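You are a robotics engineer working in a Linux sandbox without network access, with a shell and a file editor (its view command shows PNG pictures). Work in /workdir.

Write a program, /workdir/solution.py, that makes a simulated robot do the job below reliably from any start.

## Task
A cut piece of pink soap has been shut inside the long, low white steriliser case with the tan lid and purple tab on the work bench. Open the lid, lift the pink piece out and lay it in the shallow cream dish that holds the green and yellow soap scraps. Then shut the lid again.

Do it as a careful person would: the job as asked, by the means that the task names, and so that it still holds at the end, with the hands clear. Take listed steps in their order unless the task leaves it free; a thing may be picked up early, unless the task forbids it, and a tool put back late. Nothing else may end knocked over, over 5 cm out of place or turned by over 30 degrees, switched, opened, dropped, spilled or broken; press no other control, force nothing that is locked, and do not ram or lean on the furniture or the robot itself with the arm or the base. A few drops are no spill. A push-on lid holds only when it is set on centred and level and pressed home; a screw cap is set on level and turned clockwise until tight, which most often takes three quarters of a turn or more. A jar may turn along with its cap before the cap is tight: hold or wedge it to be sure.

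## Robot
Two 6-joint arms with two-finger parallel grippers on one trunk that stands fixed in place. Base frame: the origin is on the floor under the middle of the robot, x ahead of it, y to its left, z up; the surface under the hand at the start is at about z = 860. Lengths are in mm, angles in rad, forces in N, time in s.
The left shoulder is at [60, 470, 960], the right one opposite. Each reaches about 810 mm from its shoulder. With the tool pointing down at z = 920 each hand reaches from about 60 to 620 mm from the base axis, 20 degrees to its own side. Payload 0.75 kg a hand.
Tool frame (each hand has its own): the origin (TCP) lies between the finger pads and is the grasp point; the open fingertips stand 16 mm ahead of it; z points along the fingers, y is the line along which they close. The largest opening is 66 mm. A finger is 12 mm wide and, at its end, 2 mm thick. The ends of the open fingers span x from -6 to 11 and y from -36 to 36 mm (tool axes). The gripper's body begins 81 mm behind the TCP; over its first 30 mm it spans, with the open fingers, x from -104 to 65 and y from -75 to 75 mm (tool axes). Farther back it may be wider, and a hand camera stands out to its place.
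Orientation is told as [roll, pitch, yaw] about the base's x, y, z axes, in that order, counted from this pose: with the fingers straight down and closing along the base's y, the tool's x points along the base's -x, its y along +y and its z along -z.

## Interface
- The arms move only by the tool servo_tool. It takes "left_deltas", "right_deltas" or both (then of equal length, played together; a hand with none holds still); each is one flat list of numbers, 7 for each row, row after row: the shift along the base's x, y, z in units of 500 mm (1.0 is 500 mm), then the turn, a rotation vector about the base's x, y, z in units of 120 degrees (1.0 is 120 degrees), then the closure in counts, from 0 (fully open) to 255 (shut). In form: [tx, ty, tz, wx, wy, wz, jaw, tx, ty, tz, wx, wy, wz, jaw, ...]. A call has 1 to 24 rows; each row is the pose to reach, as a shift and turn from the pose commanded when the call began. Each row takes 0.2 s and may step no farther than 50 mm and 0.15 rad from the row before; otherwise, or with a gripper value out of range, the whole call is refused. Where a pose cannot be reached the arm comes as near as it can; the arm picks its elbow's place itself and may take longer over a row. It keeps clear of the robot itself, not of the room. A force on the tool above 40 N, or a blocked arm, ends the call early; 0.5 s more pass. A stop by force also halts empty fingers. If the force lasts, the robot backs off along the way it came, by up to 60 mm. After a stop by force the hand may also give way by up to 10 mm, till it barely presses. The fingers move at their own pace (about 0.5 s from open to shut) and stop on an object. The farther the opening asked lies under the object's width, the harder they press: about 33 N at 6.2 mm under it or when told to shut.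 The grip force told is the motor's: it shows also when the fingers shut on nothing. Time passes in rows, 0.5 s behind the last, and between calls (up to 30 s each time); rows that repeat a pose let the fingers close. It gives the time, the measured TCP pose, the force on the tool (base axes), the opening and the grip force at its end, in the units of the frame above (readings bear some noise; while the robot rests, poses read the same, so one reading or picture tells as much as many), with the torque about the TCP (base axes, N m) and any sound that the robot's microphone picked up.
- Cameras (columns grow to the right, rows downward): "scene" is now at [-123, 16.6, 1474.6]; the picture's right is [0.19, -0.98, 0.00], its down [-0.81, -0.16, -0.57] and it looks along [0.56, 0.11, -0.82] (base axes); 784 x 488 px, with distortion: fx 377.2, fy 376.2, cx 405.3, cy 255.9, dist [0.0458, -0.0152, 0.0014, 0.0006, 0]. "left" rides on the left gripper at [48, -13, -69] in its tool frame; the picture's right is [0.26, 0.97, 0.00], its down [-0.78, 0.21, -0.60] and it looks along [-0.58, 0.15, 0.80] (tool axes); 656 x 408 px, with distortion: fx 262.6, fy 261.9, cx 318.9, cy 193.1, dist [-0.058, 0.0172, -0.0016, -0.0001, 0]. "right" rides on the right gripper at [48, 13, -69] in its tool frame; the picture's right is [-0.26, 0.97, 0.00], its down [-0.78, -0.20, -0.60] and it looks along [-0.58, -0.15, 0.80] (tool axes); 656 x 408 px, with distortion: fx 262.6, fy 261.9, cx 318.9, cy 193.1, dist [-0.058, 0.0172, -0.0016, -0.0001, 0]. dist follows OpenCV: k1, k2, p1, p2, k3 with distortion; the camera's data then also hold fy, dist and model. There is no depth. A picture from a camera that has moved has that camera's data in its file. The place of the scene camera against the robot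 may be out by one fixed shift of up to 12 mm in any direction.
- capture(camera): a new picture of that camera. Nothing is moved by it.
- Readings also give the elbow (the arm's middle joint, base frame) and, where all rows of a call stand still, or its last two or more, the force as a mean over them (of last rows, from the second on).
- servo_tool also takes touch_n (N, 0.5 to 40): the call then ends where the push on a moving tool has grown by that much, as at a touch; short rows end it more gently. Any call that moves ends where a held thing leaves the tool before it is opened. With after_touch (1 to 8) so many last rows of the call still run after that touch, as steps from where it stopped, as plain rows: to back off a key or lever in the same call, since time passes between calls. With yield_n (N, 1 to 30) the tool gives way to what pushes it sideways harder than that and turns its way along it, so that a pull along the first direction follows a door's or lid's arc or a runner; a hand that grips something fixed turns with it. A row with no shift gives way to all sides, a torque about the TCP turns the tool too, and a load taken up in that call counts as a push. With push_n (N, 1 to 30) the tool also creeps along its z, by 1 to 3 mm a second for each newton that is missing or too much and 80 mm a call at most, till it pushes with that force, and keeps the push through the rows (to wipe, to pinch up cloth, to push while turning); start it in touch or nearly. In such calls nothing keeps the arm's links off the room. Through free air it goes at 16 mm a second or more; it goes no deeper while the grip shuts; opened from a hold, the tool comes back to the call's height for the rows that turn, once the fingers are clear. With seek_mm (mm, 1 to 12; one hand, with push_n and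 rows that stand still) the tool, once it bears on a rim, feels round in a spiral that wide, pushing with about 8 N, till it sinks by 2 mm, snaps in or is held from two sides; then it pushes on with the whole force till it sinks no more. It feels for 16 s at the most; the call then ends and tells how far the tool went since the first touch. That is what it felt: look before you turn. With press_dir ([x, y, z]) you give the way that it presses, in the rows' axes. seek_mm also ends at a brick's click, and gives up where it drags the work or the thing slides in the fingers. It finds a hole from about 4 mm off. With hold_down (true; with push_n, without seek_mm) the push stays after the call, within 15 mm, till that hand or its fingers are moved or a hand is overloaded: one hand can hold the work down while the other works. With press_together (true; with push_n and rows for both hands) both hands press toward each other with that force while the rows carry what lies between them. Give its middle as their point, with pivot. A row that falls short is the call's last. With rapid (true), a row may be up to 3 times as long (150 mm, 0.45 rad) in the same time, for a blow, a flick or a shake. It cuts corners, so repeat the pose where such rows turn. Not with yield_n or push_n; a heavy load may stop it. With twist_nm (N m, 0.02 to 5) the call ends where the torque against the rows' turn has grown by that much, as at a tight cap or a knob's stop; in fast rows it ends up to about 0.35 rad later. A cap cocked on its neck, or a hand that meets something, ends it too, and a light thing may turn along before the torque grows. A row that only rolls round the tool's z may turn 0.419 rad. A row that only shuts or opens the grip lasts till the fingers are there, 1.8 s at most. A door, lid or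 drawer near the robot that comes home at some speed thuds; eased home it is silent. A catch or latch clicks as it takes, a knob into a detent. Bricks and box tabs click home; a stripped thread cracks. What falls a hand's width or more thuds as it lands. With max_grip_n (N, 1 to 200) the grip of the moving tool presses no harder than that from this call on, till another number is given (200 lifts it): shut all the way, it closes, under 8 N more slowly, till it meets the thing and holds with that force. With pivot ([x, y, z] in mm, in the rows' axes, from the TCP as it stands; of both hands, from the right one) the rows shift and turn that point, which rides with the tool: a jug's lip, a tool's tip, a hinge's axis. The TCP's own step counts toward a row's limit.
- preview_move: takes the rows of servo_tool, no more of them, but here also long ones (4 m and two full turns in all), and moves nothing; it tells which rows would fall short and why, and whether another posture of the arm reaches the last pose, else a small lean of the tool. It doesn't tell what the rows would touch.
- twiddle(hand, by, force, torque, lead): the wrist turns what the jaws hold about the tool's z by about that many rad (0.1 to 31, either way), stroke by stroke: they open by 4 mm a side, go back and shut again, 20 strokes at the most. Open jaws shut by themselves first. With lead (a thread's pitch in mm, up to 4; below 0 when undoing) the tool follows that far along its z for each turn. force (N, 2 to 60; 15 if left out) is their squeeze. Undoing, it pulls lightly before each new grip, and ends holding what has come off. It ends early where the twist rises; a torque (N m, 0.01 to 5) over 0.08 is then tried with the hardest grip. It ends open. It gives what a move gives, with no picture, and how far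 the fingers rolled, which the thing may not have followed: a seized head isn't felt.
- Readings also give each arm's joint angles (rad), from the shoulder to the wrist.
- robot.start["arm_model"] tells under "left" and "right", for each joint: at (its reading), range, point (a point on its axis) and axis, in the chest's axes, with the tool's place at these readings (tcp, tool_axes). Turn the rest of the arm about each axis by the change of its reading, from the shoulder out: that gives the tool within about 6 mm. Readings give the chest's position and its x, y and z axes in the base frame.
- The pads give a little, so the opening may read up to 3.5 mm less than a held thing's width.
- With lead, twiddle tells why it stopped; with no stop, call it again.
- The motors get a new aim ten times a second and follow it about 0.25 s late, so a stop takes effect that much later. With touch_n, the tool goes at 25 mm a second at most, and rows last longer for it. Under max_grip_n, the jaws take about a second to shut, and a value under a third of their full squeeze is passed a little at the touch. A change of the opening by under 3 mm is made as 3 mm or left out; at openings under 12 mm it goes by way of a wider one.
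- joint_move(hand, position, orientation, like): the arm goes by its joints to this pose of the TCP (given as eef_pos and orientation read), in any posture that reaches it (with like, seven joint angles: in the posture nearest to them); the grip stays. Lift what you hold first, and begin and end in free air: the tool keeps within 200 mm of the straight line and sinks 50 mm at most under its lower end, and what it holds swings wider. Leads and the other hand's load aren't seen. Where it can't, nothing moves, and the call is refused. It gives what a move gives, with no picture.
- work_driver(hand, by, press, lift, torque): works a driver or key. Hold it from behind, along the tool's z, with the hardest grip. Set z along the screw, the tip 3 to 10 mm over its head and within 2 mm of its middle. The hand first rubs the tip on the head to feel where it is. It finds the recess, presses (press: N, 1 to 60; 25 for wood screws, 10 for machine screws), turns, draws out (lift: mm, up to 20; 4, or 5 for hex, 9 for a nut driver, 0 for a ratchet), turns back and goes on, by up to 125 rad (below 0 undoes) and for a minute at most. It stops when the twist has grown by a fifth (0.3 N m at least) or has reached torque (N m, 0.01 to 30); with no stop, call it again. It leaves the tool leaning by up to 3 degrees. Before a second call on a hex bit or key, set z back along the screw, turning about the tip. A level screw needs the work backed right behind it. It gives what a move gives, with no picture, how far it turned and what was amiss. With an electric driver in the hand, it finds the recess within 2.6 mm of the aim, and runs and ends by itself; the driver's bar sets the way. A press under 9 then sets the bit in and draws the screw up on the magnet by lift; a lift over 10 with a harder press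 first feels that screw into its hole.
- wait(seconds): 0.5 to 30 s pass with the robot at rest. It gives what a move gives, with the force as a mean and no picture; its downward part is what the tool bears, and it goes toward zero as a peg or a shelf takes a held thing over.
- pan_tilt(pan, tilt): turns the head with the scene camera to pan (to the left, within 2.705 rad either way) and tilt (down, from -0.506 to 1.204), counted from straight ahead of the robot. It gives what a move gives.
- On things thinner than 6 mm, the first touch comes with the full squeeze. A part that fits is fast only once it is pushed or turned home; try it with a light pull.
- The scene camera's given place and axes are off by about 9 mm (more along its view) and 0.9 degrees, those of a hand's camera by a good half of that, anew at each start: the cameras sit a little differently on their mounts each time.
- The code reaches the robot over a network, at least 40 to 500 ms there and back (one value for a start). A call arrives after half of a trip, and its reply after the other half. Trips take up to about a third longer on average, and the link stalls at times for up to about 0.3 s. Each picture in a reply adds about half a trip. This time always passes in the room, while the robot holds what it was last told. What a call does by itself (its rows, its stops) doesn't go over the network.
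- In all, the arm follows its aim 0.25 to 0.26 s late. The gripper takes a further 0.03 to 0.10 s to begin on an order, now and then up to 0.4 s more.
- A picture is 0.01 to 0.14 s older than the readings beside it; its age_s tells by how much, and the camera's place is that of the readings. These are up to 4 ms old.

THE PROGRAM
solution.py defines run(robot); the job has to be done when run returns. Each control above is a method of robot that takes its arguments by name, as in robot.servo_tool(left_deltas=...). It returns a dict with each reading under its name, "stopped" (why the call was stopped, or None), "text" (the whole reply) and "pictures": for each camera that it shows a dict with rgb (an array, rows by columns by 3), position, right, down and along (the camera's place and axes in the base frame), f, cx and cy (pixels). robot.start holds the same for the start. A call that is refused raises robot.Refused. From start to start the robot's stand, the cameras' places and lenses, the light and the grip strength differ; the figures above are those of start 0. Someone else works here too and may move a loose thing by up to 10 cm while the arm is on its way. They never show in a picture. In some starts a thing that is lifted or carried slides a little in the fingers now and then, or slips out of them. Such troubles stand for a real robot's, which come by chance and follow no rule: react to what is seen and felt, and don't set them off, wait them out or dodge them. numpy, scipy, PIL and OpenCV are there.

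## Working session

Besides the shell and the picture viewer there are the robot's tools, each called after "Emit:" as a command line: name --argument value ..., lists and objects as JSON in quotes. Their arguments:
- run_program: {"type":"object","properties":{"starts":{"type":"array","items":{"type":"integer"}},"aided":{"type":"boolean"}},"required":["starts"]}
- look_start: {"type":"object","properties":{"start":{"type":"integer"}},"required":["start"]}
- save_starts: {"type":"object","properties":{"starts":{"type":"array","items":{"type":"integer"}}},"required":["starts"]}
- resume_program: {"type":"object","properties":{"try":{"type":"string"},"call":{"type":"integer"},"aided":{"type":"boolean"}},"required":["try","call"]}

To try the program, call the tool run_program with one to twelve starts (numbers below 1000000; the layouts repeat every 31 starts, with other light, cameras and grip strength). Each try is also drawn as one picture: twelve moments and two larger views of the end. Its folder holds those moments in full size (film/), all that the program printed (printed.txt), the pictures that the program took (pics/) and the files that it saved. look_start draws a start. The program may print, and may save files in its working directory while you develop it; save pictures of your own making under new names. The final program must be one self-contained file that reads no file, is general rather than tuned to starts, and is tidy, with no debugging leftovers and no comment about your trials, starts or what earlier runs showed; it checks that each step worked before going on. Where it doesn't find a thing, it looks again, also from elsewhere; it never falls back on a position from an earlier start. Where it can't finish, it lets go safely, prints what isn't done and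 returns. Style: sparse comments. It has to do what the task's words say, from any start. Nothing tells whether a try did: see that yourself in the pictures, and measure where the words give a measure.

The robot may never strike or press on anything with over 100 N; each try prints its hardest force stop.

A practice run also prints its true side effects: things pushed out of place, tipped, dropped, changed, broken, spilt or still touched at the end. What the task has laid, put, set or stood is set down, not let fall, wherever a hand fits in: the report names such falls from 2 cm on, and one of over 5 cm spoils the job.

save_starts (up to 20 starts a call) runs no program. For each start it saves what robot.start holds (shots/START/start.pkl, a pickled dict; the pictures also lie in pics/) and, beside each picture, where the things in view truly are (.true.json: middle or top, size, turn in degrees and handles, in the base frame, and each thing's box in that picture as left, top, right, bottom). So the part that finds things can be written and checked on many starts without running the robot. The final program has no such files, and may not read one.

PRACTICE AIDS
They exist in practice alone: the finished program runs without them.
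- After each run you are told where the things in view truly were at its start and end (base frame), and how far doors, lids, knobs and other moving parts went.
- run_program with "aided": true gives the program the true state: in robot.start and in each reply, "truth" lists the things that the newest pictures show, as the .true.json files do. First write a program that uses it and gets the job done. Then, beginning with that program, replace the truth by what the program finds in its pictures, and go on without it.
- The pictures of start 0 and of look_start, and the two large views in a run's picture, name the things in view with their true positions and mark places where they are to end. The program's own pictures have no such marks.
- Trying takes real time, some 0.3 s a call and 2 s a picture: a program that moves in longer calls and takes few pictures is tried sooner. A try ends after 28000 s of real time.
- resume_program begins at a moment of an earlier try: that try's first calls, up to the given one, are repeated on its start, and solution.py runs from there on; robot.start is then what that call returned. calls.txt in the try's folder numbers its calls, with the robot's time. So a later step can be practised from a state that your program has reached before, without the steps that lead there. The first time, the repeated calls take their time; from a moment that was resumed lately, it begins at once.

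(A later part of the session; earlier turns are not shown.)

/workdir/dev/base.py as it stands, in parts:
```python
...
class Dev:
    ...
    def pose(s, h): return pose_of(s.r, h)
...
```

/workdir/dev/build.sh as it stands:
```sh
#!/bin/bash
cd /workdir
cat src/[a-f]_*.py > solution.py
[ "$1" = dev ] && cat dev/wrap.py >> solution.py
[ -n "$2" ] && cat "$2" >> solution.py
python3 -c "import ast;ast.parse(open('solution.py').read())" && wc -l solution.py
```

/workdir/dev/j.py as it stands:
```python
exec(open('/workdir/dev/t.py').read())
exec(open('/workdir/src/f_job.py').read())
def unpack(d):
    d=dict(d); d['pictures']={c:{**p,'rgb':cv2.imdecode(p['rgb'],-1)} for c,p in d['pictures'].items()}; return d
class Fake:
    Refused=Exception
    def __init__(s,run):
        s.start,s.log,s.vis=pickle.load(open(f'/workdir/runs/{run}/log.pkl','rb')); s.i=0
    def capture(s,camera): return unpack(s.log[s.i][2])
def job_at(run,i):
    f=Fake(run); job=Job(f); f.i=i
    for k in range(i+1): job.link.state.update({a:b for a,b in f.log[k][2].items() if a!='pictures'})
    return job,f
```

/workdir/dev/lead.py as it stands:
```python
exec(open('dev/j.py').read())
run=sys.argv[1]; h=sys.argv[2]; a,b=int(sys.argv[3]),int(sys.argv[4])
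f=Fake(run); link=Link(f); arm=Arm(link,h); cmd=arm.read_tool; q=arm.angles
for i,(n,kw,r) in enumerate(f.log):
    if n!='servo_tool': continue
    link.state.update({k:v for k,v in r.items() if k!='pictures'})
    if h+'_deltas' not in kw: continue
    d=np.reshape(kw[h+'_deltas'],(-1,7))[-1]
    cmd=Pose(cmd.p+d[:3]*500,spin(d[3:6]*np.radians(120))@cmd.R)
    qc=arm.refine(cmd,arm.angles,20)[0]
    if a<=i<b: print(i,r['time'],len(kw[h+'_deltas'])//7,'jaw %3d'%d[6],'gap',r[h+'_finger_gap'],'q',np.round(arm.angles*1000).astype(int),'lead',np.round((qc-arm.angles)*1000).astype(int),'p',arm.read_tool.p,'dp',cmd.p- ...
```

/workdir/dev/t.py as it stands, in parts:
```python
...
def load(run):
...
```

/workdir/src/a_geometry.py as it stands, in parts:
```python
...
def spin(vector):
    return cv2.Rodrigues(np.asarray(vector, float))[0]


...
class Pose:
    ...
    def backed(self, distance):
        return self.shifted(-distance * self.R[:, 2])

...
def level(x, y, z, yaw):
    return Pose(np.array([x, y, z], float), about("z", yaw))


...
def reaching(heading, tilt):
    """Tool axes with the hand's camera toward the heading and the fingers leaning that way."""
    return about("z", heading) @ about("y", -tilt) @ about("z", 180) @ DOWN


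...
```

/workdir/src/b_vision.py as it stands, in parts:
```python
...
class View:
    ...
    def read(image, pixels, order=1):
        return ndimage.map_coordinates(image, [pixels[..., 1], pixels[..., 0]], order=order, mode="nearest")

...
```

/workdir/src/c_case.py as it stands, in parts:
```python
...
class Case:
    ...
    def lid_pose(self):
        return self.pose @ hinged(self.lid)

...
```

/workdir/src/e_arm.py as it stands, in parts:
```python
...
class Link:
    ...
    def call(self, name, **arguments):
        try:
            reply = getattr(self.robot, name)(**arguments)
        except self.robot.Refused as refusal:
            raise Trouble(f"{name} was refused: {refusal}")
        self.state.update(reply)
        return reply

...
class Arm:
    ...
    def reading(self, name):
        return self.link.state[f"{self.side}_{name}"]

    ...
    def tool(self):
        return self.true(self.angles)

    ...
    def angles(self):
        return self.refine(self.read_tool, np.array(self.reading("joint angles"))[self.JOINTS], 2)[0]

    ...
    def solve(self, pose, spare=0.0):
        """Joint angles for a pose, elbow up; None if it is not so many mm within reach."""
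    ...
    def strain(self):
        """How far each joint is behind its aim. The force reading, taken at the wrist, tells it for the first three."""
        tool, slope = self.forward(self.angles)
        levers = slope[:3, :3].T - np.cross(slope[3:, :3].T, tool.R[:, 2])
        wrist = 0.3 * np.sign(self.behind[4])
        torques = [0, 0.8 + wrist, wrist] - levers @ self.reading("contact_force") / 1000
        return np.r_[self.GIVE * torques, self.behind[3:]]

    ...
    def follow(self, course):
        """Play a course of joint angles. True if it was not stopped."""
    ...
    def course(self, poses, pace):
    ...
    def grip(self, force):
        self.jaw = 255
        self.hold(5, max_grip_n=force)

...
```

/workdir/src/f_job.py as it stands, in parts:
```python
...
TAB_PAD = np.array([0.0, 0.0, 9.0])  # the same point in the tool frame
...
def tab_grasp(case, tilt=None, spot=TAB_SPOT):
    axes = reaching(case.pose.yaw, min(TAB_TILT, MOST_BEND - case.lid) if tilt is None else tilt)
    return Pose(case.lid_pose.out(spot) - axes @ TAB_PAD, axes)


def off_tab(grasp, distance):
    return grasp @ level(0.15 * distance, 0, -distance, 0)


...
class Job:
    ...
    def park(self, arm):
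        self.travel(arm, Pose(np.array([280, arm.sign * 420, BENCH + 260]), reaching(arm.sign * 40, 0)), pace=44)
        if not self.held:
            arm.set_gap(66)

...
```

Emit:
run_program --starts '[2,7]' --aided true

```text
start 2: the program ran to its end; ended at 195 s after 99 calls; force stops 1, the hardest at 40 N; side effects: none; picture: runs/014_start2/film.png
truly, at the start (base frame, mm): uv steriliser lid middle [480.0, 100.0, 939.0], turned to -0.0 degrees (shut 0.0, open 105.0); soap scrap dish middle [420.0, -170.0, 867.0], turned 90.0 degrees; uv steriliser start button middle [407.0, 25.0, 934.0], slid to -0.0 (shut 0.0, open 3.0); uv steriliser box middle [466.0, 100.0, 897.0], turned -90.0 degrees; soap scrap middle [420.0, -170.0, 868.0], turned -93.0 degrees; soap scrap middle [417.0, -220.0, 868.0], turned -85.0 degrees; uv steriliser box cord middle [580.0, 75.0, 877.0]; rechargeable battery middle [620.0, -100.0, 870.0], turned -177.0 degrees; rechargeable battery middle [620.0, -55.0, 870.0], turned -174.0 degrees; rechargeable battery middle [620.0, -145.0, 870.0], turned -180.0 degrees; battery tray middle [620.0, -100.0, 868.0], turned -90.0 degrees
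truly, at the end (base frame, mm): uv steriliser lid middle [479.0, 101.0, 939.0], turned to -0.0 degrees (shut 0.0, open 105.0); soap scrap middle [422.0, -123.0, 868.0], turned 90.0 degrees; soap scrap dish middle [420.0, -170.0, 867.0], turned 90.0 degrees; soap scrap middle [417.0, -220.0, 868.0], turned -85.0 degrees; soap scrap middle [420.0, -170.0, 868.0], turned -93.0 degrees; spent battery box middle [600.0, -440.0, 882.0], turned -94.0 degrees; nine-volt battery middle [600.0, 460.0, 868.0], turned -100.0 degrees; reading glasses middle [600.0, 300.0, 868.0], turned 98.0 degrees; uv steriliser box middle [465.0, 101.0, 897.0], turned -90.0 degrees; battery middle [590.0, -255.0, 867.0], turned 95.0 degrees; smoke detector test button middle [609.0, 609.0, 896.0], slid to -0.0 (shut 0.0, open 3.0)
truly, parts that move: uv steriliser lid turns from 0 (shut) to 105 (open) degrees: -0 at the start, -0 to 81.9 on the way, -0 at the end; uv steriliser start button slides from 0 (shut) to 3 (open) mm: -0 at the start, -0 to -0 on the way, -0 at the end; smoke detector test button slides from 0 (shut) to 3 (open) mm: -0 at the start, -0 to -0 on the way, -0 at the end; ultrasonic cleaner start button slides from 0 (shut) to 3 (open) mm: -0 at the start, -0 to -0 on the way, -0 at the end; bench inner left top drawer slides from 0 (shut) to 347 (open) mm: 0 at the start, 0 to 0 on the way, 0 at the end; bench inner right top drawer slides from 0 (shut) to 347 (open) mm: 0 at the start, 0 to 0 on the way, 0 at the end; battery test button slides from 0 (shut) to 3 (open) mm: -0 at the start, -0 to -0 on the way, -0 at the end; bench inner left second drawer slides from 0 (shut) to 347 (open) mm: 0 at the start, 0 to 0 on the way, 0 at the end
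While trying to shut the lid: the left arm was stopped: stopped in row 4 (left hand): the force on the tool passed its limit at 40 N (the readings are from after the stop); the commanded pose is now the measured one

start 7: the program ran to its end; ended at 204 s after 91 calls; force stops 0; side effects: none; picture: runs/014_start7/film.png
truly, at the start (base frame, mm): uv steriliser lid middle [430.0, 50.0, 939.0], turned to -0.0 degrees (shut 0.0, open 105.0); soap scrap dish middle [370.0, -220.0, 867.0], turned 90.0 degrees; uv steriliser start button middle [357.0, -25.0, 934.0], slid to -0.0 (shut 0.0, open 3.0); uv steriliser box middle [416.0, 50.0, 897.0], turned -90.0 degrees; soap scrap middle [370.0, -220.0, 868.0], turned -93.0 degrees; soap scrap middle [367.0, -270.0, 868.0], turned -85.0 degrees; uv steriliser box cord middle [530.0, 25.0, 877.0]; rechargeable battery middle [570.0, -105.0, 870.0], turned -174.0 degrees; rechargeable battery middle [570.0, -150.0, 870.0], turned -177.0 degrees; battery tray middle [570.0, -150.0, 868.0], turned -90.0 degrees; rechargeable battery middle [570.0, -195.0, 870.0], turned -180.0 degrees; reading glasses middle [550.0, 250.0, 868.0], turned 98.0 degrees; battery middle [540.0, -305.0, 867.0], turned 95.0 degrees; baby soother middle [610.0, -15.0, 878.0], turned 110.0 degrees
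truly, at the end (base frame, mm): uv steriliser lid middle [426.0, 49.0, 939.0], turned to -0.0 degrees (shut 0.0, open 105.0); soap scrap middle [375.0, -173.0, 868.0], turned 90.0 degrees; soap scrap dish middle [370.0, -220.0, 867.0], turned 90.0 degrees; soap scrap middle [367.0, -270.0, 868.0], turned -85.0 degrees; soap scrap middle [370.0, -220.0, 868.0], turned -93.0 degrees; nine-volt battery middle [550.0, 410.0, 868.0], turned -100.0 degrees; spent battery box middle [550.0, -490.0, 882.0], turned -94.0 degrees; smoke detector test button middle [559.0, 559.0, 896.0], slid to -0.0 (shut 0.0, open 3.0); battery middle [540.0, -305.0, 867.0], turned 95.0 degrees; reading glasses middle [550.0, 250.0, 868.0], turned 98.0 degrees; smoke detector middle [588.0, 554.0, 878.0], turned -100.0 degrees; smoke detector battery flap middle [608.0, 550.0, 899.0], turned to -0.0 degrees (shut 0.0, open 110.0); uv steriliser start button middle [353.0, -26.0, 934.0], slid to -0.0 (shut 0.0, open 3.0); bench inner right top drawer middle [425.0, -440.0, 706.0], slid to 0.0 (shut 0.0, open 347.0)
truly, parts that move: uv steriliser lid turns from 0 (shut) to 105 (open) degrees: -0 at the start, -0 to 78.6 on the way, -0 at the end; uv steriliser start button slides from 0 (shut) to 3 (open) mm: -0 at the start, -0 to -0 on the way, -0 at the end; smoke detector test button slides from 0 (shut) to 3 (open) mm: -0 at the start, -0 to -0 on the way, -0 at the end; smoke detector battery flap turns from 0 (shut) to 110 (open) degrees: -0 at the start, -0 to -0 on the way, -0 at the end; bench inner right top drawer slides from 0 (shut) to 347 (open) mm: 0 at the start, 0 to 0 on the way, 0 at the end; bench inner left top drawer slides from 0 (shut) to 347 (open) mm: 0 at the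 start, 0 to 0 on the way, 0 at the end; ultrasonic cleaner start button slides from 0 (shut) to 3 (open) mm: -0 at the start, -0 to -0 on the way, -0 at the end; battery test button slides from 0 (shut) to 3 (open) mm: -0 at the start, -0 to -0 on the way, -0 at the end
```

```bash
cd /workdir && grep -E "move|take_|swing|TEXT|track_tab|release" runs/014_start2/trace.txt | cut -c1-150; echo; grep -E "move|take_|swing|TEXT|track_tab|release" runs/014_start7/trace.txt | cut -c1-150 | sed -n '9,20p;50,80p'
```

```text
[1 5.1]       move l 20 [ 280.  420. 1120.] miss [-0.1 -1.1  2.9] over [-0.1 -0.2  0.2]
[2 10.0]       move r 20 [ 280. -420. 1120.] miss [-0.2 -1.3  0.5] over [-0.1 -0.1  0. ]
[4 14.1]       move l 9 [ 357.6  172.4 1104.7] miss [-2.   1.8 -1. ] over [ 0.   0.3 -0.2]
[6 16.9]       move l 6 [ 353.1   43.  1040.7] miss [-0.1  1.   0.5] over [ 0.5  0.1 -0.4]
[8 19.8]       move l 5 [ 342.3  108.3 1001.4] miss [ 0.8 -2.4  0.5] over [-0.3 -0.5  0. ]
[10 22.8]       move l 6 [ 501.6  125.7 1036.9] miss [-2.3  1.6 -5.4] over [ 0.   0.1 -0.4]
[12 25.6]       move l 5 [ 462.8  165.  1137.3] miss [ 3.   1.5 -0.1] over [ 0.3 -0.1 -0.6]
[14 28.6]       move l 4 [ 499.1   99.1 1097.3] miss [-1.  -1.7  1.5] over [0. 0. 0.]
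[16 32.4]       move l 9 [410.2 101.9 990.4] miss [ 2.6  2.1 -2.1] over [0.1 0.  0.1]
[17 ]   track_tab Case([465.8 102.1 932.9] y-0.4 t0.0 lid -0.0)
[18 34.8]       move l 5 [423.6 102.3 963.3] miss [-2.3 -1.4  2.7] over [0.  0.3 0. ]
[19 35.8]       move l 2 [423.6 102.3 963.3] miss [0.7 0.  0.6] over [-0.2  0.5  0. ]
[20 39.2] take_tab [ 1.8  0.2 -1. ] 40.0
[21 41.8]       move l 7 [438.6 102.4 999.1] miss [-3.6  0.1 -6.6] over [-0.   0.  -1.2]
[22 44.8]       move l 9 [ 469.8  102.2 1033.9] miss [-1.1  0.  -1.3] over [-0.7  0.2 -0.2]
[23 47.1]       move l 8 [ 517.2  101.9 1053.8] miss [-0.6 -0.2 -1.3] over [-0.2  0.  -0.1]
[24 49.0]       move l 6 [ 535.9  101.8 1055.3] miss [-0.2 -0.5 -0.1] over [-0.6  0.7  0. ]
[26 52.1]       move l 5 [ 524.3  101.9 1083.3] miss [ 0.8 -1.3  1.4] over [ 0.   0.  -0.1]
[26 52.1] swing_lid Case([465.8 102.1 932.9] y-0.4 t0.0 lid 81.0)
[27 53.5]       move l 3 [ 500.8  101.8 1097.9] miss [1.8 1.  1.4] over [0.1 0.  0. ]
[31 63.0]       move l 9 [476.1 101.2 939.2] miss [-3.4 -2.   0.5] over [-0.4  0.   0. ]
[33 67.8]       move l 10 [476.8 101.2 892. ] miss [-2.1 -0.7  2.8] over [0.  3.6 0. ]
[34 69.0]       move l 2 [476.8 101.2 892. ] miss [ 1.9 -1.1  4.6] over [-0.1  0.   0. ]
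[36 75.3]       move l 11 [478.3  99.3 968.9] miss [-0.3  1.8 -3.5] over [ 0.  -0.6 -0.9]
[36 75.3] take_soap [-6.   0.  22.3] y-0.2 t10.9 29.5
[38 80.4]       move l 14 [331.7   0.4 913. ] miss [ 0.9 -0.8  1.6] over [0. 0. 0.]
[40 82.5]       move l 6 [331.7   0.4 883.8] miss [ 0.5  1.3 -0.6] over [0.  0.5 0.2]
[42 85.6]       move l 5 [331.8   1.4 916.8] miss [-1.2  0.7 -6.3] over [ 0.  -0.4 -0.8]
[42 85.6] release [331.7   0.4 883. ] y-0.0 t10.9 soap [330.6   1.5 862.1] y0.3 t1.0
[43 90.4]       move l 13 [ 280.  420. 1120.] miss [ 1.6 -2.4  5.5] over [ 0.  -0.1  0.1]
[45 94.6]       move r 7 [ 315.6 -229.5 1075.8] miss [ 0.1 -0.7  0.3] over [0. 0. 0.]
[47 97.1]       move r 5 [ 349.3 -102.1 1059.4] miss [-1.5  0.5 -1.3] over [ 0.1  0.  -0.6]
[49 100.0]       move r 6 [ 350.4 -230.4  988. ] miss [ 0.3 -0.7 -0.1] over [-0.2  0.   0. ]
[51 102.5]       move r 5 [ 394.8 -207.1 1007.5] miss [-1.9  1.4 -1.5] over [ 0.   0.  -0.6]
[53 104.8]       move r 4 [ 399.2 -164.4 1059. ] miss [ 1.1 -1.8 -0.4] over [ 0.1  0.1 -0.4]
[55 107.4]       move r 3 [ 400.8 -191.7 1008.6] miss [ 0.6  3.3 -0.6] over [ 0.  -0.4  0. ]
[57 110.4]       move r 7 [ 330.6    1.5 1000. ] miss [-0.2 -2.9 -2.4] over [0.  0.1 0. ]
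[60 114.7]       move r 6 [314.9  -2.3 923.3] miss [ 1.8 -0.   2.3] over [ 0.  -0.5  0. ]
[62 118.5]       move r 9 [317.   -2.2 872.5] miss [-1.6 -0.1  0.9] over [-0.9  2.6  0. ]
[64 124.1]       move r 5 [316.4  -2.2 898. ] miss [-0.1  0.8 -0.1] over [ 0.  -0.7  0. ]
[64 124.1] take_soap [ 2.5  0.  18.6] y0.0 t10.0 29.5
[65 129.6]       move r 16 [ 410.6 -121.7  918. ] miss [-2.   0.3  0. ] over [0.  0.3 0.3]
[67 132.9]       move r 7 [ 407.1 -120.5  881.2] miss [ 2.  -0.7  1.7] over [0.  0.5 0.3]
[69 136.4]       move r 5 [ 409.1 -121.6  918. ] miss [ -4.1  -3.7 -13.3] over [-0.   0.  -0.5]
[69 136.4] release [ 407.1 -120.5  880.7] y0.1 t10.9 soap [ 415.2 -121.2  860.6] y-0.2 t0.4
[70 137.9]       move r 4 [ 415.2 -121.2 1000. ] miss [-0.8  0.4 -0.4] over [ 0.  -0.2 -0.7]
[73 143.4]       move r 9 [ 280. -420. 1120.] miss [ 0.2 -0.4  4.2] over [0. 0. 0.]
[74 146.6]       move l 12 [ 501.6  100.8 1099.7] miss [ 2.1  3.9 -1.8] over [0. 0. 0.]
[76 149.6]       move l 5 [ 525.9  101.2 1085.6] miss [-3.  -2.6  1.1] over [0. 0. 0.]
[77 ]   track_tab Case([465.3 101.1 931.3] y-0.3 t0.0 lid 82.0)
[78 151.9]       move l 6 [ 538.2  100.7 1055.6] miss [ 2.1 -0.   2.5] over [-0.3  0.   0. ]
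[79 153.1]       move l 2 [ 538.2  100.7 1055.6] miss [1.  0.2 0.1] over [0.2 0.  0. ]
[80 157.1] take_tab [-0.2  0.4 -1.8] 40.0
[81 158.4] TEXT stopped in row 4 (left hand): the force on the tool passed its limit at 40 N (the readings are from after the stop); the commanded pos
[81 158.4]       move l 10 [ 498.1  101.3 1047.6] miss [36.3  0.2  9. ] over [ 0.   0.  -0.6]
[82 160.2] TEXT None ['stops so far: 1, the hardest at 40 N']
[83 162.0] TEXT None ['stops so far: 1, the hardest at 40 N']
[83 162.0]       move l 4 [ 512.4  101.6 1095.4] miss [ 1.2  2.3 -6.1] over [ 0.   0.  -0.2]
[84 163.4] TEXT None ['stops so far: 1, the hardest at 40 N']
[84 163.4]       move l 3 [ 500.3  100.9 1096.3] miss [-0.6 -1.4  1.6] over [ 0.  -0.8  0. ]
[85 164.7] TEXT None ['stops so far: 1, the hardest at 40 N']
[87 167.6] TEXT None ['stops so far: 1, the hardest at 40 N']
[87 167.6]       move l 3 [ 523.1  101.4 1084. ] miss [-1.1 -0.9 -4.1] over [0. 0. 0.]
[88 ]   track_tab Case([464.9 101.3 930. ] y-0.2 t0.0 lid 80.2)
[89 170.3] TEXT None ['stops so far: 1, the hardest at 40 N']
[89 170.3]       move l 6 [ 533.9  101.  1054.3] miss [ 0.2 -0.9  1.9] over [-0.3  0.1  0. ]
[90 173.7] TEXT None ['stops so far: 1, the hardest at 40 N']
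[90 173.7] take_tab [2.3 0.4 0.1] 40.0
[91 176.0] TEXT None ['stops so far: 1, the hardest at 40 N']
[91 176.0]       move l 7 [ 496.7  101.6 1048.1] miss [2.5 0.3 1.7] over [ 1.4 -1.6  0. ]
[92 178.8] TEXT None ['stops so far: 1, the hardest at 40 N']
[92 178.8]       move l 9 [ 455.8  101.7 1022.9] miss [ 0.3  0.9 -1.1] over [0.3 0.  0. ]
[93 181.1] TEXT None ['stops so far: 1, the hardest at 40 N']
[93 181.1]       move l 8 [427.2 101.8 978.6] miss [ 0.1  1.5 -2.3] over [ 0.5 -1.3  0. ]
[94 185.3] TEXT None ['stops so far: 1, the hardest at 40 N']
[94 185.3]       move l 15 [422.4 101.9 959.9] miss [2.  1.2 3.4] over [0.1 2.2 2.4]
[95 186.5] TEXT None ['stops so far: 1, the hardest at 40 N']
[96 188.3] TEXT None ['stops so far: 1, the hardest at 40 N']
[96 188.3]       move l 5 [408.9 101.9 987. ] miss [-1.6 -0.  -4.6] over [ 0.1 -0.4 -0.9]
[96 188.3] swing_lid Case([464.9 101.3 930. ] y-0.2 t0.0 lid 0.0)
[97 190.4] TEXT None ['stops so far: 1, the hardest at 40 N']
[97 190.4]       move l 6 [ 499.9  101.2 1095. ] miss [-1.7 -2.4  1.6] over [-0.1  0.3  0. ]
[99 195.3] TEXT None ['stops so far: 1, the hardest at 40 N']
[99 195.3]       move l 10 [ 280.  420. 1120.] miss [ 2.6 -1.  -1.8] over [ 0.  -0.2  0. ]

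[16 36.1]       move l 8 [367.7  51.1 991.5] miss [ 0.7 -0.4  0.1] over [ 0.  -0.2  0. ]
[17 ]   track_tab Case([423.6  51.2 934.4] y0.1 t0.0 lid 0.0)
[18 39.2]       move l 6 [381.4  51.1 964.7] miss [-2.1  0.2 -1.7] over [-0.3  0.2  0. ]
[19 40.5]       move l 2 [381.4  51.1 964.7] miss [-0.2 -0.6  0.2] over [-0.1  0.   0. ]
[20 44.4] take_tab [ 0.7 -0.1  0.1] 40.0
[21 47.0]       move l 6 [ 394.9   51.1 1000.6] miss [-0.9 -0.7 -0.6] over [-0.3  0.   0. ]
[22 49.3]       move l 7 [ 424.7   51.1 1034.9] miss [ 0.9 -0.9  1. ] over [0. 0. 0.]
[23 51.9]       move l 8 [ 470.2   51.3 1055.5] miss [-0.3 -0.7 -0. ] over [0.  0.1 0. ]
[24 54.0]       move l 6 [ 488.3   51.3 1057.7] miss [ 0.5 -0.6  0.2] over [-0.2  0.   0. ]
[26 57.3]       move l 4 [ 475.3   51.3 1085.1] miss [1.  0.5 1.1] over [ 0.2 -0.2 -0.2]
[26 57.3] swing_lid Case([423.6  51.2 934.4] y0.1 t0.0 lid 78.0)
[27 58.9]       move l 2 [ 458.6   51.2 1099.4] miss [-0.5  0.5 -1.3] over [0. 0. 0.]
[76 165.4]       move r 8 [ 280. -420. 1120.] miss [ 0.1 -2.   4. ] over [0. 0. 0.]
[77 169.0]       move l 13 [ 459.1   50.9 1100.6] miss [-1.7  0.8  2.8] over [0. 0. 0.]
[79 171.8]       move l 3 [ 475.7   50.4 1085. ] miss [ 0.  -1.5  0.1] over [0. 0. 0.]
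[80 ]   track_tab Case([423.4  49.5 933.3] y0.5 t0.0 lid 78.3)
[81 175.1]       move l 6 [ 488.5   50.1 1057.3] miss [ 1.   0.8 -0.3] over [-0.3  0.   0. ]
[82 179.0] take_tab [ 1.8  0.2 -8.6] 36.7
[83 181.5]       move l 7 [ 454.9   50.1 1041.7] miss [-0.   0.6  2. ] over [ 0.  -1.7  0. ]
[84 184.6]       move l 7 [ 418.7   49.8 1018.1] miss [-1.7  0.6 -5.9] over [ 0.9 -1.9  0. ]
[85 187.6]       move l 8 [393.7  49.6 977.8] miss [ 3.2  2.4 -6.7] over [0. 0. 0.]
[86 192.0]       move l 15 [389.5  49.5 960.9] miss [ 3.6  2.4 -1.1] over [0.2 2.6 2.1]
[88 195.5]       move l 5 [376.   49.4 988.1] miss [-2.9 -1.9 -0.8] over [ 0.   0.  -0.1]
[88 195.5] swing_lid Case([423.4  49.5 933.3] y0.5 t0.0 lid 0.0)
[89 198.2]       move l 7 [ 458.4   49.9 1098.3] miss [ 0.2 -1.   1. ] over [-0.1  0.   0. ]
[91 203.7]       move l 11 [ 280.  420. 1120.] miss [ 0.9 -0.1  1.3] over [-0.1  0.   0. ]
```

```bash
cd /workdir && python3 dev/lead.py 014_start7 left 76 90; python3 dev/lead.py 014_start2 left 73 93; python3 - <<'E'
import pickle
for run,i in (('014_start7',81),('014_start2',79),('014_start2',80)):
    s,log,v=pickle.load(open(f'/workdir/runs/{run}/log.pkl','rb')); print([l for l in log[i][2]['text'].split('\n') if not l.startswith(('right','chest','head'))])
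E
```

```text
76 169.0 13 jaw   0 gap 66.1 q [  991   610   653  -526  1549 -2244] lead [  3 -35  68 -10 -70  33] p [ 452.4   54.  1099.4] dp [ 1.4 -2.9  1.7] F [-12.2, 19.3, -8.7]
78 171.8 3 jaw   0 gap 66.1 q [  960   699   547  -501  1572 -2269] lead [ -1 -44  82  -1 -67  26] p [ 470.3   51.1 1080.8] dp [ 1.1 -0.4  1.8] F [-15.8, 21.9, -10.9]
80 175.1 8 jaw   0 gap 66.1 q [  937   688   664  -498  1467 -2247] lead [  1 -30  62  -6 -58  26] p [ 484.3   53.  1052.9] dp [ 0.8 -1.6  0.2] F [2.6, -5.5, 7.5]
81 179.0 5 jaw 255 gap 36.7 q [  937   700   670  -500  1465 -2242] lead [  1 -41  56  -4 -56  21] p [ 485.    52.5 1044.7] dp [ 0.1 -1.1  8.4] F [-6.1, 8.5, -0.2]
82 181.5 8 jaw 255 gap 36.7 q [  994   562   932  -536  1368 -2132] lead [  3 -67  44 -14 -51  23] p [ 450.4   53.1 1040.5] dp [-1.9  1.7 26. ] F [16.8, -25.5, 4.3]
83 184.6 8 jaw 255 gap 36.5 q [ 1061   481  1172  -581  1269 -1991] lead [  3 -50  25 -18 -41  19] p [ 413.4   52.9 1010. ] dp [ 0.3 -0.7 21.8] F [13.8, -19.7, -0.5]
84 187.6 10 jaw 255 gap 36.5 q [ 1100   468  1335  -634  1171 -1866] lead [  5 -10  25 -21 -42  28] p [393.9  54.5 969.6] dp [-0.2 -3.8 -0.3] F [4.5, -7.2, 3.8]
85 192.0 17 jaw 255 gap 36.5 q [ 1111   466  1383  -664  1130 -1810] lead [ 10  -1  27 -12 -46  25] p [390.3  54.3 958.5] dp [-3.9 -6.  -6.7] F [4.2, -6.0, 12.8]
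86 193.5 2 jaw   0 gap 65.2 q [ 1113   464  1388  -667  1128 -1799] lead [  7   2  22  -8 -44  13] p [389.3  54.3 958.3] dp [-2.9 -6.  -6.5] F [4.3, -3.0, 8.1]
87 195.5 6 jaw   0 gap 65.5 q [ 1143   419  1358  -624  1196 -1844] lead [  1 -42  15 -16 -40  17] p [370.4  50.2 985.8] dp [ 1.3 -3.2 19.1] F [0.6, 0.1, -7.9]
88 198.2 8 jaw   0 gap 65.5 q [  995   633   628  -536  1559 -2245] lead [ -3 -36  67   2 -63  26] p [ 453.5   51.2 1095.4] dp [ 1.9 -0.9  0.9] F [-15.1, 21.8, -11.9]
73 146.6 12 jaw   0 gap 65.9 q [  811   507   835  -384  1382 -2259] lead [  3 -16  31  -2 -56  12] p [ 504.5  109.2 1092.8] dp [ 1.9 -5.3  2.4] F [-18.7, 19.6, -11.3]
75 149.6 5 jaw   0 gap 65.9 q [  773   677   546  -308  1535 -2346] lead [ -5 -23  48   8 -57   8] p [ 523.3  102.7 1082.2] dp [ 3.7 -1.6  0.6] F [-23.8, 23.2, -15.1]
77 151.9 6 jaw   0 gap 65.9 q [  743   711   579  -290  1473 -2347] lead [ -2 -27  70   1 -67  20] p [ 540.8  105.2 1053.8] dp [ 2.7 -1.4 -4. ] F [5.3, -6.5, 9.1]
78 153.1 3 jaw   0 gap 65.9 q [  747   711   588  -298  1474 -2339] lead [  3 -76  88  -3 -77  22] p [ 539.7  105.4 1051.3] dp [-2.4  0.1 19.6] F [27.6, -24.1, 13.0]
79 157.1 5 jaw 255 gap 40.0 q [  747   706   601  -295  1470 -2340] lead [  2 -71  75  -6 -74  23] p [ 538.5  105.6 1049.5] dp [-1.2 -0.1 21.4] F [-13.8, 13.1, -4.8]
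80 158.4 11 jaw 255 gap 40.0 q [  752   687   628  -298  1463 -2331] lead [  62 -261  377  -62 -204  139] p [ 534.9  106.  1052.2] dp [-40.8   2.5  30.9] F [-25.8, 24.7, -17.2]
81 160.2 2 jaw  61 gap 50.0 q [  752   688   627  -302  1464 -2331] lead [  61 -263  379  -58 -205  139] p [ 535.3  106.3 1052. ] dp [-41.2   2.2  31.1] F [7.2, -5.7, 3.9]
82 162.0 5 jaw  61 gap 50.0 q [  777   656   566  -305  1570 -2343] lead [  73 -288  360  -59 -190  132] p [ 513.9  107.8 1084.9] dp [-45.8   3.6  49.7] F [-1.8, 2.4, -9.8]
83 163.4 4 jaw  61 gap 50.0 q [  825   526   800  -390  1415 -2256] lead [  77 -237  277  -78 -142  146] p [ 500.4  103.9 1092.6] dp [-45.    4.8  44. ] F [24.0, -24.9, 12.2]
84 164.7 2 jaw   0 gap 65.9 q [  826   520   808  -392  1410 -2253] lead [  76 -231  269  -76 -138  143] p [ 499.7  104.2 1093.6] dp [-44.3   4.5  43. ] F [15.1, -15.9, 5.1]
86 167.6 4 jaw   0 gap 65.9 q [  777   641   641  -326  1480 -2325] lead [  62 -236  349  -56 -185  138] p [ 522.5  104.8 1075.2] dp [-39.3   1.6  24. ] F [-24.3, 23.6, -15.0]
88 170.3 8 jaw   0 gap 65.9 q [  761   645   717  -327  1389 -2295] lead [  58 -225  344  -69 -184  143] p [ 534.7  105.  1051.5] dp [-38.1   3.4  19.7] F [4.1, -5.6, 8.9]
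89 173.7 5 jaw 255 gap 40.0 q [  759   645   726  -334  1378 -2297] lead [  60 -224  335  -62 -173  145] p [ 536.9  106.3 1049.7] dp [-40.3   2.1  21.5] F [17.6, -19.2, 20.0]
90 176.0 8 jaw 255 gap 40.0 q [  811   508   977  -367  1297 -2194] lead [  83 -229  249  -82 -125  149] p [ 499.8  106.7 1045. ] dp [-47.2   1.7  47. ] F [21.6, -17.8, 4.0]
91 178.8 10 jaw 255 gap 40.0 q [  883   386  1271  -433  1164 -2047] lead [  91 -186  193 -101  -80  169] p [ 456.9  108.1 1017. ] dp [-44.    2.2  37.5] F [16.2, -17.5, 4.9]
92 181.1 8 jaw 255 gap 40.0 q [  939   349  1491  -522  1027 -1875] lead [ 101 -168  159 -118  -43  191] p [428.8 110.  971.5] dp [-42.7   0.   38.6] F [17.1, -20.3, 0.5]
['time: 179.0', 'left_eef_pos: [485.0, 52.5, 1044.7]', 'left_orientation: [-0.077, 0.579, 3.107]', 'left_contact_force: [-6.1, 8.5, -0.2]', 'left_mean force: [-5.93, 8.17, -1.3]', 'left_wrist_torque: [-0.24, -0.2, -0.14]', 'left_finger_gap: 36.7', 'left_finger_force: 9.7', 'left_joint angles: [0.935, 0.698, 0.0, 0.672, -0.499, 1.463, -2.241]', 'left_elbow: [200.8, 277.9, 1151.8]', "left joints allow a turn about the tool's z of: [0.698, -5.236]"]
['time: 157.1', 'left_eef_pos: [538.5, 105.6, 1049.5]', 'left_orientation: [0.065, 0.462, -3.046]', 'left_contact_force: [-13.8, 13.1, -4.8]', 'left_mean force: [-6.46, 5.91, -2.07]', 'left_wrist_torque: [-0.11, -0.39, -0.08]', 'left_finger_gap: 40.0', 'left_finger_force: 9.7', 'left_joint angles: [0.747, 0.709, 0.0, 0.597, -0.295, 1.471, -2.34]', 'left_elbow: [235.9, 307.0, 1149.0]', "left joints allow a turn about the tool's z of: [0.698, -5.411]"]
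['time: 158.4', 'left_eef_pos: [534.9, 106.0, 1052.2]', 'left_orientation: [0.066, 0.464, -3.044]', 'left_contact_force: [-25.8, 24.7, -17.2]', 'left_wrist_torque: [-0.38, -0.23, -0.14]', 'left_finger_gap: 40.0', 'left_finger_force: 10.2', 'left_joint angles: [0.752, 0.686, 0.0, 0.628, -0.3, 1.463, -2.33]', 'left_elbow: [232.2, 308.9, 1154.3]', "left joints allow a turn about the tool's z of: [0.698, -5.236]", 'stops so far: 1, the hardest at 40 N', 'stopped in row 4 (left hand): the force on the tool passed its limit at 40 N (the readings are from after the stop); the commanded pose is now the measured one']
```

```bash
cd /workdir && cat > dev/x3.py <<'E'

def _run(robot):
    job = Job(robot); arm = job.arms[0]; job.park(arm)
    def at(x, z=1100, tilt=30): return Pose(np.array([x, 100., z]), reaching(0, tilt))
    def go(name, pose, pace):
        c = arm.course([pose], pace); ok = arm.follow(c + c[-1:])
        F = np.array(arm.reading('contact_force'))
        print(name, 'pace', pace, 'ok' if ok else 'STOP', 'q3 %.2f' % arm.angles[2], 'F %.0f' % np.linalg.norm(F), 'miss', arm.tool.p - pose.p, 'strain', 1000 * arm.strain()[:3])
    def wait(s):
        p = arm.tool.p; job.link.call('wait', seconds=s); print('   wait', s, arm.tool.p - p, 'strain', 1000 * arm.strain()[:3])
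    go('in', at(440), 35)
    far = max(x for x in range(440, 560) if arm.solve(at(x), 1) is not None); print(far)
    for pace in (30, 14, 5):
        for x in (far, far - 12):
            go('out', at(x), pace); go('in', at(440), pace)
    go('out', at(far - 12), 14); go('down', at(far, 1070), 8); wait(1); wait(2); wait(4)
    go('up', at(far - 12), 8); wait(1); wait(2); wait(4)
    go('down', at(far, 1070), 8); p = arm.tool.p; arm.grip(12); print('grip', arm.tool.p - p, 1000 * arm.strain()[:3])
E
dev/build.sh dev dev/x3.py
```

```text
1411 solution.py
```

Emit:
run_program --starts '[2]' --aided true

```text
start 2: the program ran to its end; ended at 71 s after 26 calls; force stops 5, the hardest at 40 N; side effects: none; picture: runs/015_start2/film.png
truly, at the start (base frame, mm): uv steriliser lid middle [480.0, 100.0, 939.0], turned to -0.0 degrees (shut 0.0, open 105.0); soap scrap dish middle [420.0, -170.0, 867.0], turned 90.0 degrees; uv steriliser start button middle [407.0, 25.0, 934.0], slid to -0.0 (shut 0.0, open 3.0); uv steriliser box middle [466.0, 100.0, 897.0], turned -90.0 degrees; soap scrap middle [420.0, -170.0, 868.0], turned -93.0 degrees; soap scrap middle [417.0, -220.0, 868.0], turned -85.0 degrees; uv steriliser box cord middle [580.0, 75.0, 877.0]; rechargeable battery middle [620.0, -100.0, 870.0], turned -177.0 degrees; rechargeable battery middle [620.0, -55.0, 870.0], turned -174.0 degrees; rechargeable battery middle [620.0, -145.0, 870.0], turned -180.0 degrees; battery tray middle [620.0, -100.0, 868.0], turned -90.0 degrees
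truly, at the end (base frame, mm): uv steriliser lid middle [480.0, 100.0, 939.0], turned to -0.0 degrees (shut 0.0, open 105.0); soap scrap dish middle [420.0, -170.0, 867.0], turned 90.0 degrees; uv steriliser start button middle [407.0, 25.0, 934.0], slid to -0.0 (shut 0.0, open 3.0); uv steriliser box middle [466.0, 100.0, 897.0], turned -90.0 degrees; uv steriliser box cord middle [580.0, 75.0, 877.0]; uv steriliser box plug middle [690.0, 60.0, 881.0], turned -89.0 degrees; baby soother middle [660.0, 35.0, 878.0], turned 110.0 degrees; link bracelet middle [660.0, 165.0, 865.0], turned 90.0 degrees; rechargeable battery middle [620.0, -55.0, 870.0], turned -174.0 degrees; furred tap aerator middle [675.0, 230.0, 866.0], turned 90.0 degrees; rechargeable battery middle [620.0, -100.0, 870.0], turned -177.0 degrees; battery tray middle [620.0, -100.0, 868.0], turned -90.0 degrees; reading glasses middle [600.0, 300.0, 868.0], turned 98.0 degrees; ultrasonic cleaner start button middle [725.0, 302.0, 980.0], slid to -0.0 (shut 0.0, open 3.0); soap scrap middle [420.0, -170.0, 868.0], turned -93.0 degrees; rechargeable battery middle [620.0, -145.0, 870.0], turned -180.0 degrees
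truly, parts that move: uv steriliser lid turns from 0 (shut) to 105 (open) degrees: -0 at the start, -0 to -0 on the way, -0 at the end; uv steriliser start button slides from 0 (shut) to 3 (open) mm: -0 at the start, -0 to -0 on the way, -0 at the end; smoke detector test button slides from 0 (shut) to 3 (open) mm: -0 at the start, -0 to -0 on the way, -0 at the end; ultrasonic cleaner start button slides from 0 (shut) to 3 (open) mm: -0 at the start, -0 to -0 on the way, -0 at the end
in pace 35 ok q3 1.01 F 25 miss [ 0.6  3.6 -2.7] strain [ 0.6 17.8 -6.9]
517
out pace 30 ok q3 0.38 F 30 miss [-1.1 -3.9 -0.8] strain [-0.1 21.2  1.9]
in pace 30 ok q3 0.98 F 31 miss [1.5 1.6 3.3] strain [  0.9 -21.1   4.3]
out pace 30 ok q3 0.58 F 38 miss [-2.4 -2.2 -0.8] strain [-3.2 21.3 -2.4]
in pace 30 ok q3 0.98 F 32 miss [ 1.6  0.5 -0.2] strain [  1.6 -19.2   4.9]
out pace 14 ok q3 0.46 F 34 miss [-2.3 -0.6  0.8] strain [-2.7 21.1  0.1]
in pace 14 ok q3 0.98 F 31 miss [2.4 0.2 0.5] strain [  0.  -17.2   5.3]
out pace 14 ok q3 0.59 F 37 miss [-2.5 -0.6  1.9] strain [-2.4 18.5 -3.1]
in pace 14 ok q3 0.98 F 31 miss [ 0.7 -0.5 -0.4] strain [  1.8 -20.6   4.4]
out pace 5 ok q3 0.44 F 34 miss [-0.2 -0.5 -1.6] strain [-0.6 18.4 -0. ]
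in pace 5 STOP q3 0.53 F 3 miss [64.2 -3.7  0.4] strain [-1.8  9.5  0.3]
out pace 5 STOP q3 0.55 F 24 miss [ 0.1 -1.5  0.6] strain [ 1.7 -0.5  2.2]
in pace 5 STOP q3 0.59 F 2 miss [59.5 -2.7 -4.4] strain [-4.5  4.2 -0.9]
out pace 14 ok q3 0.56 F 16 miss [-2.  -1.2  4.1] strain [-2.1 -7.9 -6.6]
down pace 8 STOP q3 0.64 F 24 miss [-6.3 -1.1 13.7] strain [-0.6  1.7 -6.4]
   wait 1 [-0.1  0.2  1.1] strain [-0.7  0.1 -6.4]
   wait 2 [-0.2 -0.2  0.9] strain [ 0.9  1.  -5. ]
   wait 4 [-0.1 -0.2  0.9] strain [-0.7  0.2 -3.9]
up pace 8 ok q3 0.57 F 30 miss [-0.7 -0.4 -5.2] strain [ 2.5 18.  -1.5]
   wait 1 [-0.  -0.2  0.2] strain [ 3.  14.3 -2.1]
   wait 2 [-0.1 -0.3  0.2] strain [ 1.1 14.6 -0.9]
   wait 4 [-0.  -0.1 -0.1] strain [ 4.2 15.2  0.3]
down pace 8 STOP q3 0.67 F 27 miss [-0.7 -0.7  2.2] strain [ 0.8  0.7 -7.6]
grip [-0.8  0.6  6.8] [ 1.9 14.9 -5.2]
```

```bash
cd /workdir && cat > /tmp/g.py <<'E'
exec(open('/workdir/dev/j.py').read())
job,f=job_at('014_start2',3); arm=job.arms[0]
print('shoulder',arm.shoulder)
for cx,cy in ((416,100),(416,50),(466,100),(500,60)):
  for skew in (0,6,12):
    out=[]
    for lid in (74,77,80,84,88):
        c=Case(level(cx,cy,934,0),lid); g=tab_grasp(c); n=c.lid_pose.R[:,2]
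        R=spin(n*np.radians(skew))@g.R
        R2=spin(-n*np.radians(skew))@g.R
        best=None
        for RR in (R,R2):
            gg=Pose(g.out(TAB_PAD)-RR@TAB_PAD,RR); d=np.linalg.norm(gg.backed(200).p-arm.shoulder)
            if best is None or d<best[0]: best=(d,gg)
        d,gg=best; a=arm.solve(gg); b=arm.solve(off_tab(gg,30))
        out.append('%d: %.0f q3 %s/%s'%(lid,d,'-' if a is None else '%.2f'%a[2],'-' if b is None else '%.2f'%b[2]))
    print(cx,cy,skew,' | '.join(out))
E
python3 /tmp/g.py
```

```text
shoulder [ 60.1 469.9 960. ]
416 100 0 74: 542 q3 1.12/1.08 | 77: 545 q3 1.10/1.05 | 80: 557 q3 1.01/0.95 | 84: 572 q3 0.87/0.78 | 88: 587 q3 0.69/0.54
416 100 6 74: 528 q3 1.22/1.19 | 77: 531 q3 1.20/1.17 | 80: 543 q3 1.12/1.07 | 84: 559 q3 0.99/0.93 | 88: 574 q3 0.85/0.76
416 100 12 74: 513 q3 1.32/1.30 | 77: 517 q3 1.29/1.28 | 80: 529 q3 1.21/1.19 | 84: 545 q3 1.10/1.06 | 88: 561 q3 0.97/0.92
416 50 0 74: 577 q3 0.82/0.75 | 77: 580 q3 0.78/0.71 | 80: 591 q3 0.64/0.52 | 84: 606 q3 -/- | 88: 620 q3 -/-
416 50 6 74: 562 q3 0.96/0.93 | 77: 566 q3 0.93/0.89 | 80: 577 q3 0.82/0.77 | 84: 591 q3 0.64/0.53 | 88: 606 q3 -/-
416 50 12 74: 547 q3 1.09/1.08 | 77: 551 q3 1.06/1.05 | 80: 562 q3 0.97/0.94 | 84: 577 q3 0.82/0.78 | 88: 592 q3 0.63/0.54
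466 100 0 74: 571 q3 0.88/0.83 | 77: 575 q3 0.84/0.79 | 80: 587 q3 0.70/0.62 | 84: 603 q3 -/- | 88: 619 q3 -/-
466 100 6 74: 557 q3 1.00/0.98 | 77: 562 q3 0.97/0.94 | 80: 574 q3 0.85/0.81 | 84: 591 q3 0.65/0.56 | 88: 607 q3 -/-
466 100 12 74: 544 q3 1.11/1.10 | 77: 548 q3 1.08/1.07 | 80: 561 q3 0.97/0.95 | 84: 578 q3 0.81/0.77 | 88: 594 q3 0.59/0.49
500 60 0 74: 618 q3 -/- | 77: 622 q3 -/- | 80: 634 q3 -/- | 84: 650 q3 -/- | 88: 666 q3 -/-
500 60 6 74: 604 q3 -/- | 77: 608 q3 -/- | 80: 621 q3 -/- | 84: 637 q3 -/- | 88: 654 q3 -/-
500 60 12 74: 590 q3 0.65/0.65 | 77: 595 q3 0.58/0.58 | 80: 607 q3 -/- | 84: 624 q3 -/- | 88: 640 q3 -/-
```

```bash
cd /workdir && python3 dev/lead.py 014_start2 right 59 73; python3 - <<'E'
import pickle,numpy as np
s,log,v=pickle.load(open(f'/workdir/runs/014_start2/log.pkl','rb'))
for i,(n,k,r) in enumerate(log):
    if n=='servo_tool':
        h='left' if 'left_deltas' in k else 'right'
        if f'{h}_mean force' in r: print(i,len(k[h+'_deltas'])//7,np.round(np.array(r[h+'_contact_force'])-r[h+'_mean force'],1),end='; ')
        else: print(i,'none',end='; ')
E
```

```text
59 114.7 7 jaw  61 gap 50.0 q [ 1174   564  1234  -323  1199 -1831] lead [  3 -42  33 -18 -59  19] p [320.8  -0.4 925.9] dp [ 1.7  4.5 14.7] F [10.2, 23.0, -0.2]
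61 118.5 11 jaw  61 gap 50.8 q [ 1117   656  1220  -149  1168 -1933] lead [ -2   7   9  -6 -55   2] p [320.1   0.  874.4] dp [ 4.6  6.2 -5.2] F [-12.1, -19.2, 4.9]
62 122.2 5 jaw 255 gap 29.5 q [ 1113   660  1212  -149  1172 -1938] lead [  2   3  17  -6 -59   6] p [322.3  -0.  874.5] dp [ 2.4  6.2 -5.3] F [-9.9, -20.1, 2.9]
63 124.1 6 jaw 255 gap 29.5 q [ 1146   611  1229  -238  1176 -1877] lead [  2 -45  30 -14 -49  12] p [320.6   0.7 898.5] dp [ 2.1  3.7 16.8] F [9.1, 19.1, -3.8]
64 129.6 18 jaw 255 gap 29.5 q [  823   440  1436  -117  1122 -2255] lead [ -4   2  24  -5 -54   7] p [ 413.4 -120.3  919.2] dp [ 4.2  1.  -6.9] F [2.9, 3.8, 7.2]
66 132.9 7 jaw 255 gap 29.5 q [  831   477  1504  -152  1008 -2200] lead [  0   5  22   0 -54   1] p [ 413.8 -120.2  884. ] dp [ 1.6  2.9 -7.2] F [3.1, 3.7, 7.2]
67 134.6 2 jaw 106 gap 38.5 q [  831   476  1504  -153  1009 -2201] lead [  0   5  22   1 -55   3] p [ 413.8 -120.6  884.1] dp [ 1.6  3.3 -7.3] F [-1.5, -3.3, -1.2]
68 136.4 6 jaw 106 gap 38.5 q [  830   449  1470  -139  1099 -2227] lead [  0 -36   9   2 -46   4] p [ 409.6 -124.2  905.7] dp [ 4.8  6.6 16.6] F [-2.3, -1.3, -8.7]
69 137.9 4 jaw 106 gap 38.5 q [  816   405  1215  -110  1377 -2282] lead [ -2 -45  18   5 -48  -1] p [ 419.2 -119.6 1000.7] dp [ 2.2  2.6 18. ] F [-1.9, -1.3, -9.8]
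70 139.2 2 jaw   0 gap 65.9 q [  816   404  1212  -110  1382 -2283] lead [ -2 -43  22   5 -53   0] p [ 419.1 -119.9 1002.4] dp [ 2.3  2.9 16.3] F [-1.8, -1.2, -9.2]
72 143.4 14 jaw   0 gap 65.9 q [  210  -423  1772    19  1762 -2206] lead [  9 -34  51   5 -56  14] p [ 284.1 -418.5 1124.3] dp [-1.9  2.8 -7.2] F [8.9, 3.2, 5.9]
0 none; 1 none; 3 none; 5 none; 7 none; 9 none; 11 none; 13 none; 15 none; 17 none; 18 none; 19 5 [-1.8  3.5 -1.7]; 20 none; 21 none; 22 none; 23 none; 24 2 [ 0.5 -1.1  0.1]; 25 none; 26 none; 29 2 [ 11.  -12.9   9.2]; 30 none; 32 none; 33 none; 34 5 [10.  -9.4  1.9]; 35 none; 37 none; 39 none; 40 2 [ 0.3  0.2 -0.5]; 41 none; 42 none; 43 2 [-1.1  1.  -1.4]; 44 none; 46 none; 48 none; 50 none; 52 none; 54 none; 56 none; 58 2 [1.2 2.  1.1]; 59 none; 61 none; 62 5 [-0.3 -1.5 -2.1]; 63 none; 64 none; 66 none; 67 2 [ 1.2 -0.2 -0.2]; 68 none; 69 none; 70 2 [ 0.5  0.4 -0.1]; 72 none; 73 none; 75 none; 77 none; 78 none; 79 5 [-7.3  7.2 -2.7]; 80 none; 81 2 [ 0.8  0.1 -0.6]; 82 none; 83 none; 84 2 [-2.3  2.  -2.3]; 86 none; 88 none; 89 5 [ 10.  -10.9   8.8]; 90 none; 91 none; 92 none; 93 none; 94 2 [-1.7  0.6 -1.5]; 95 none; 96 none; 98 none; 
```

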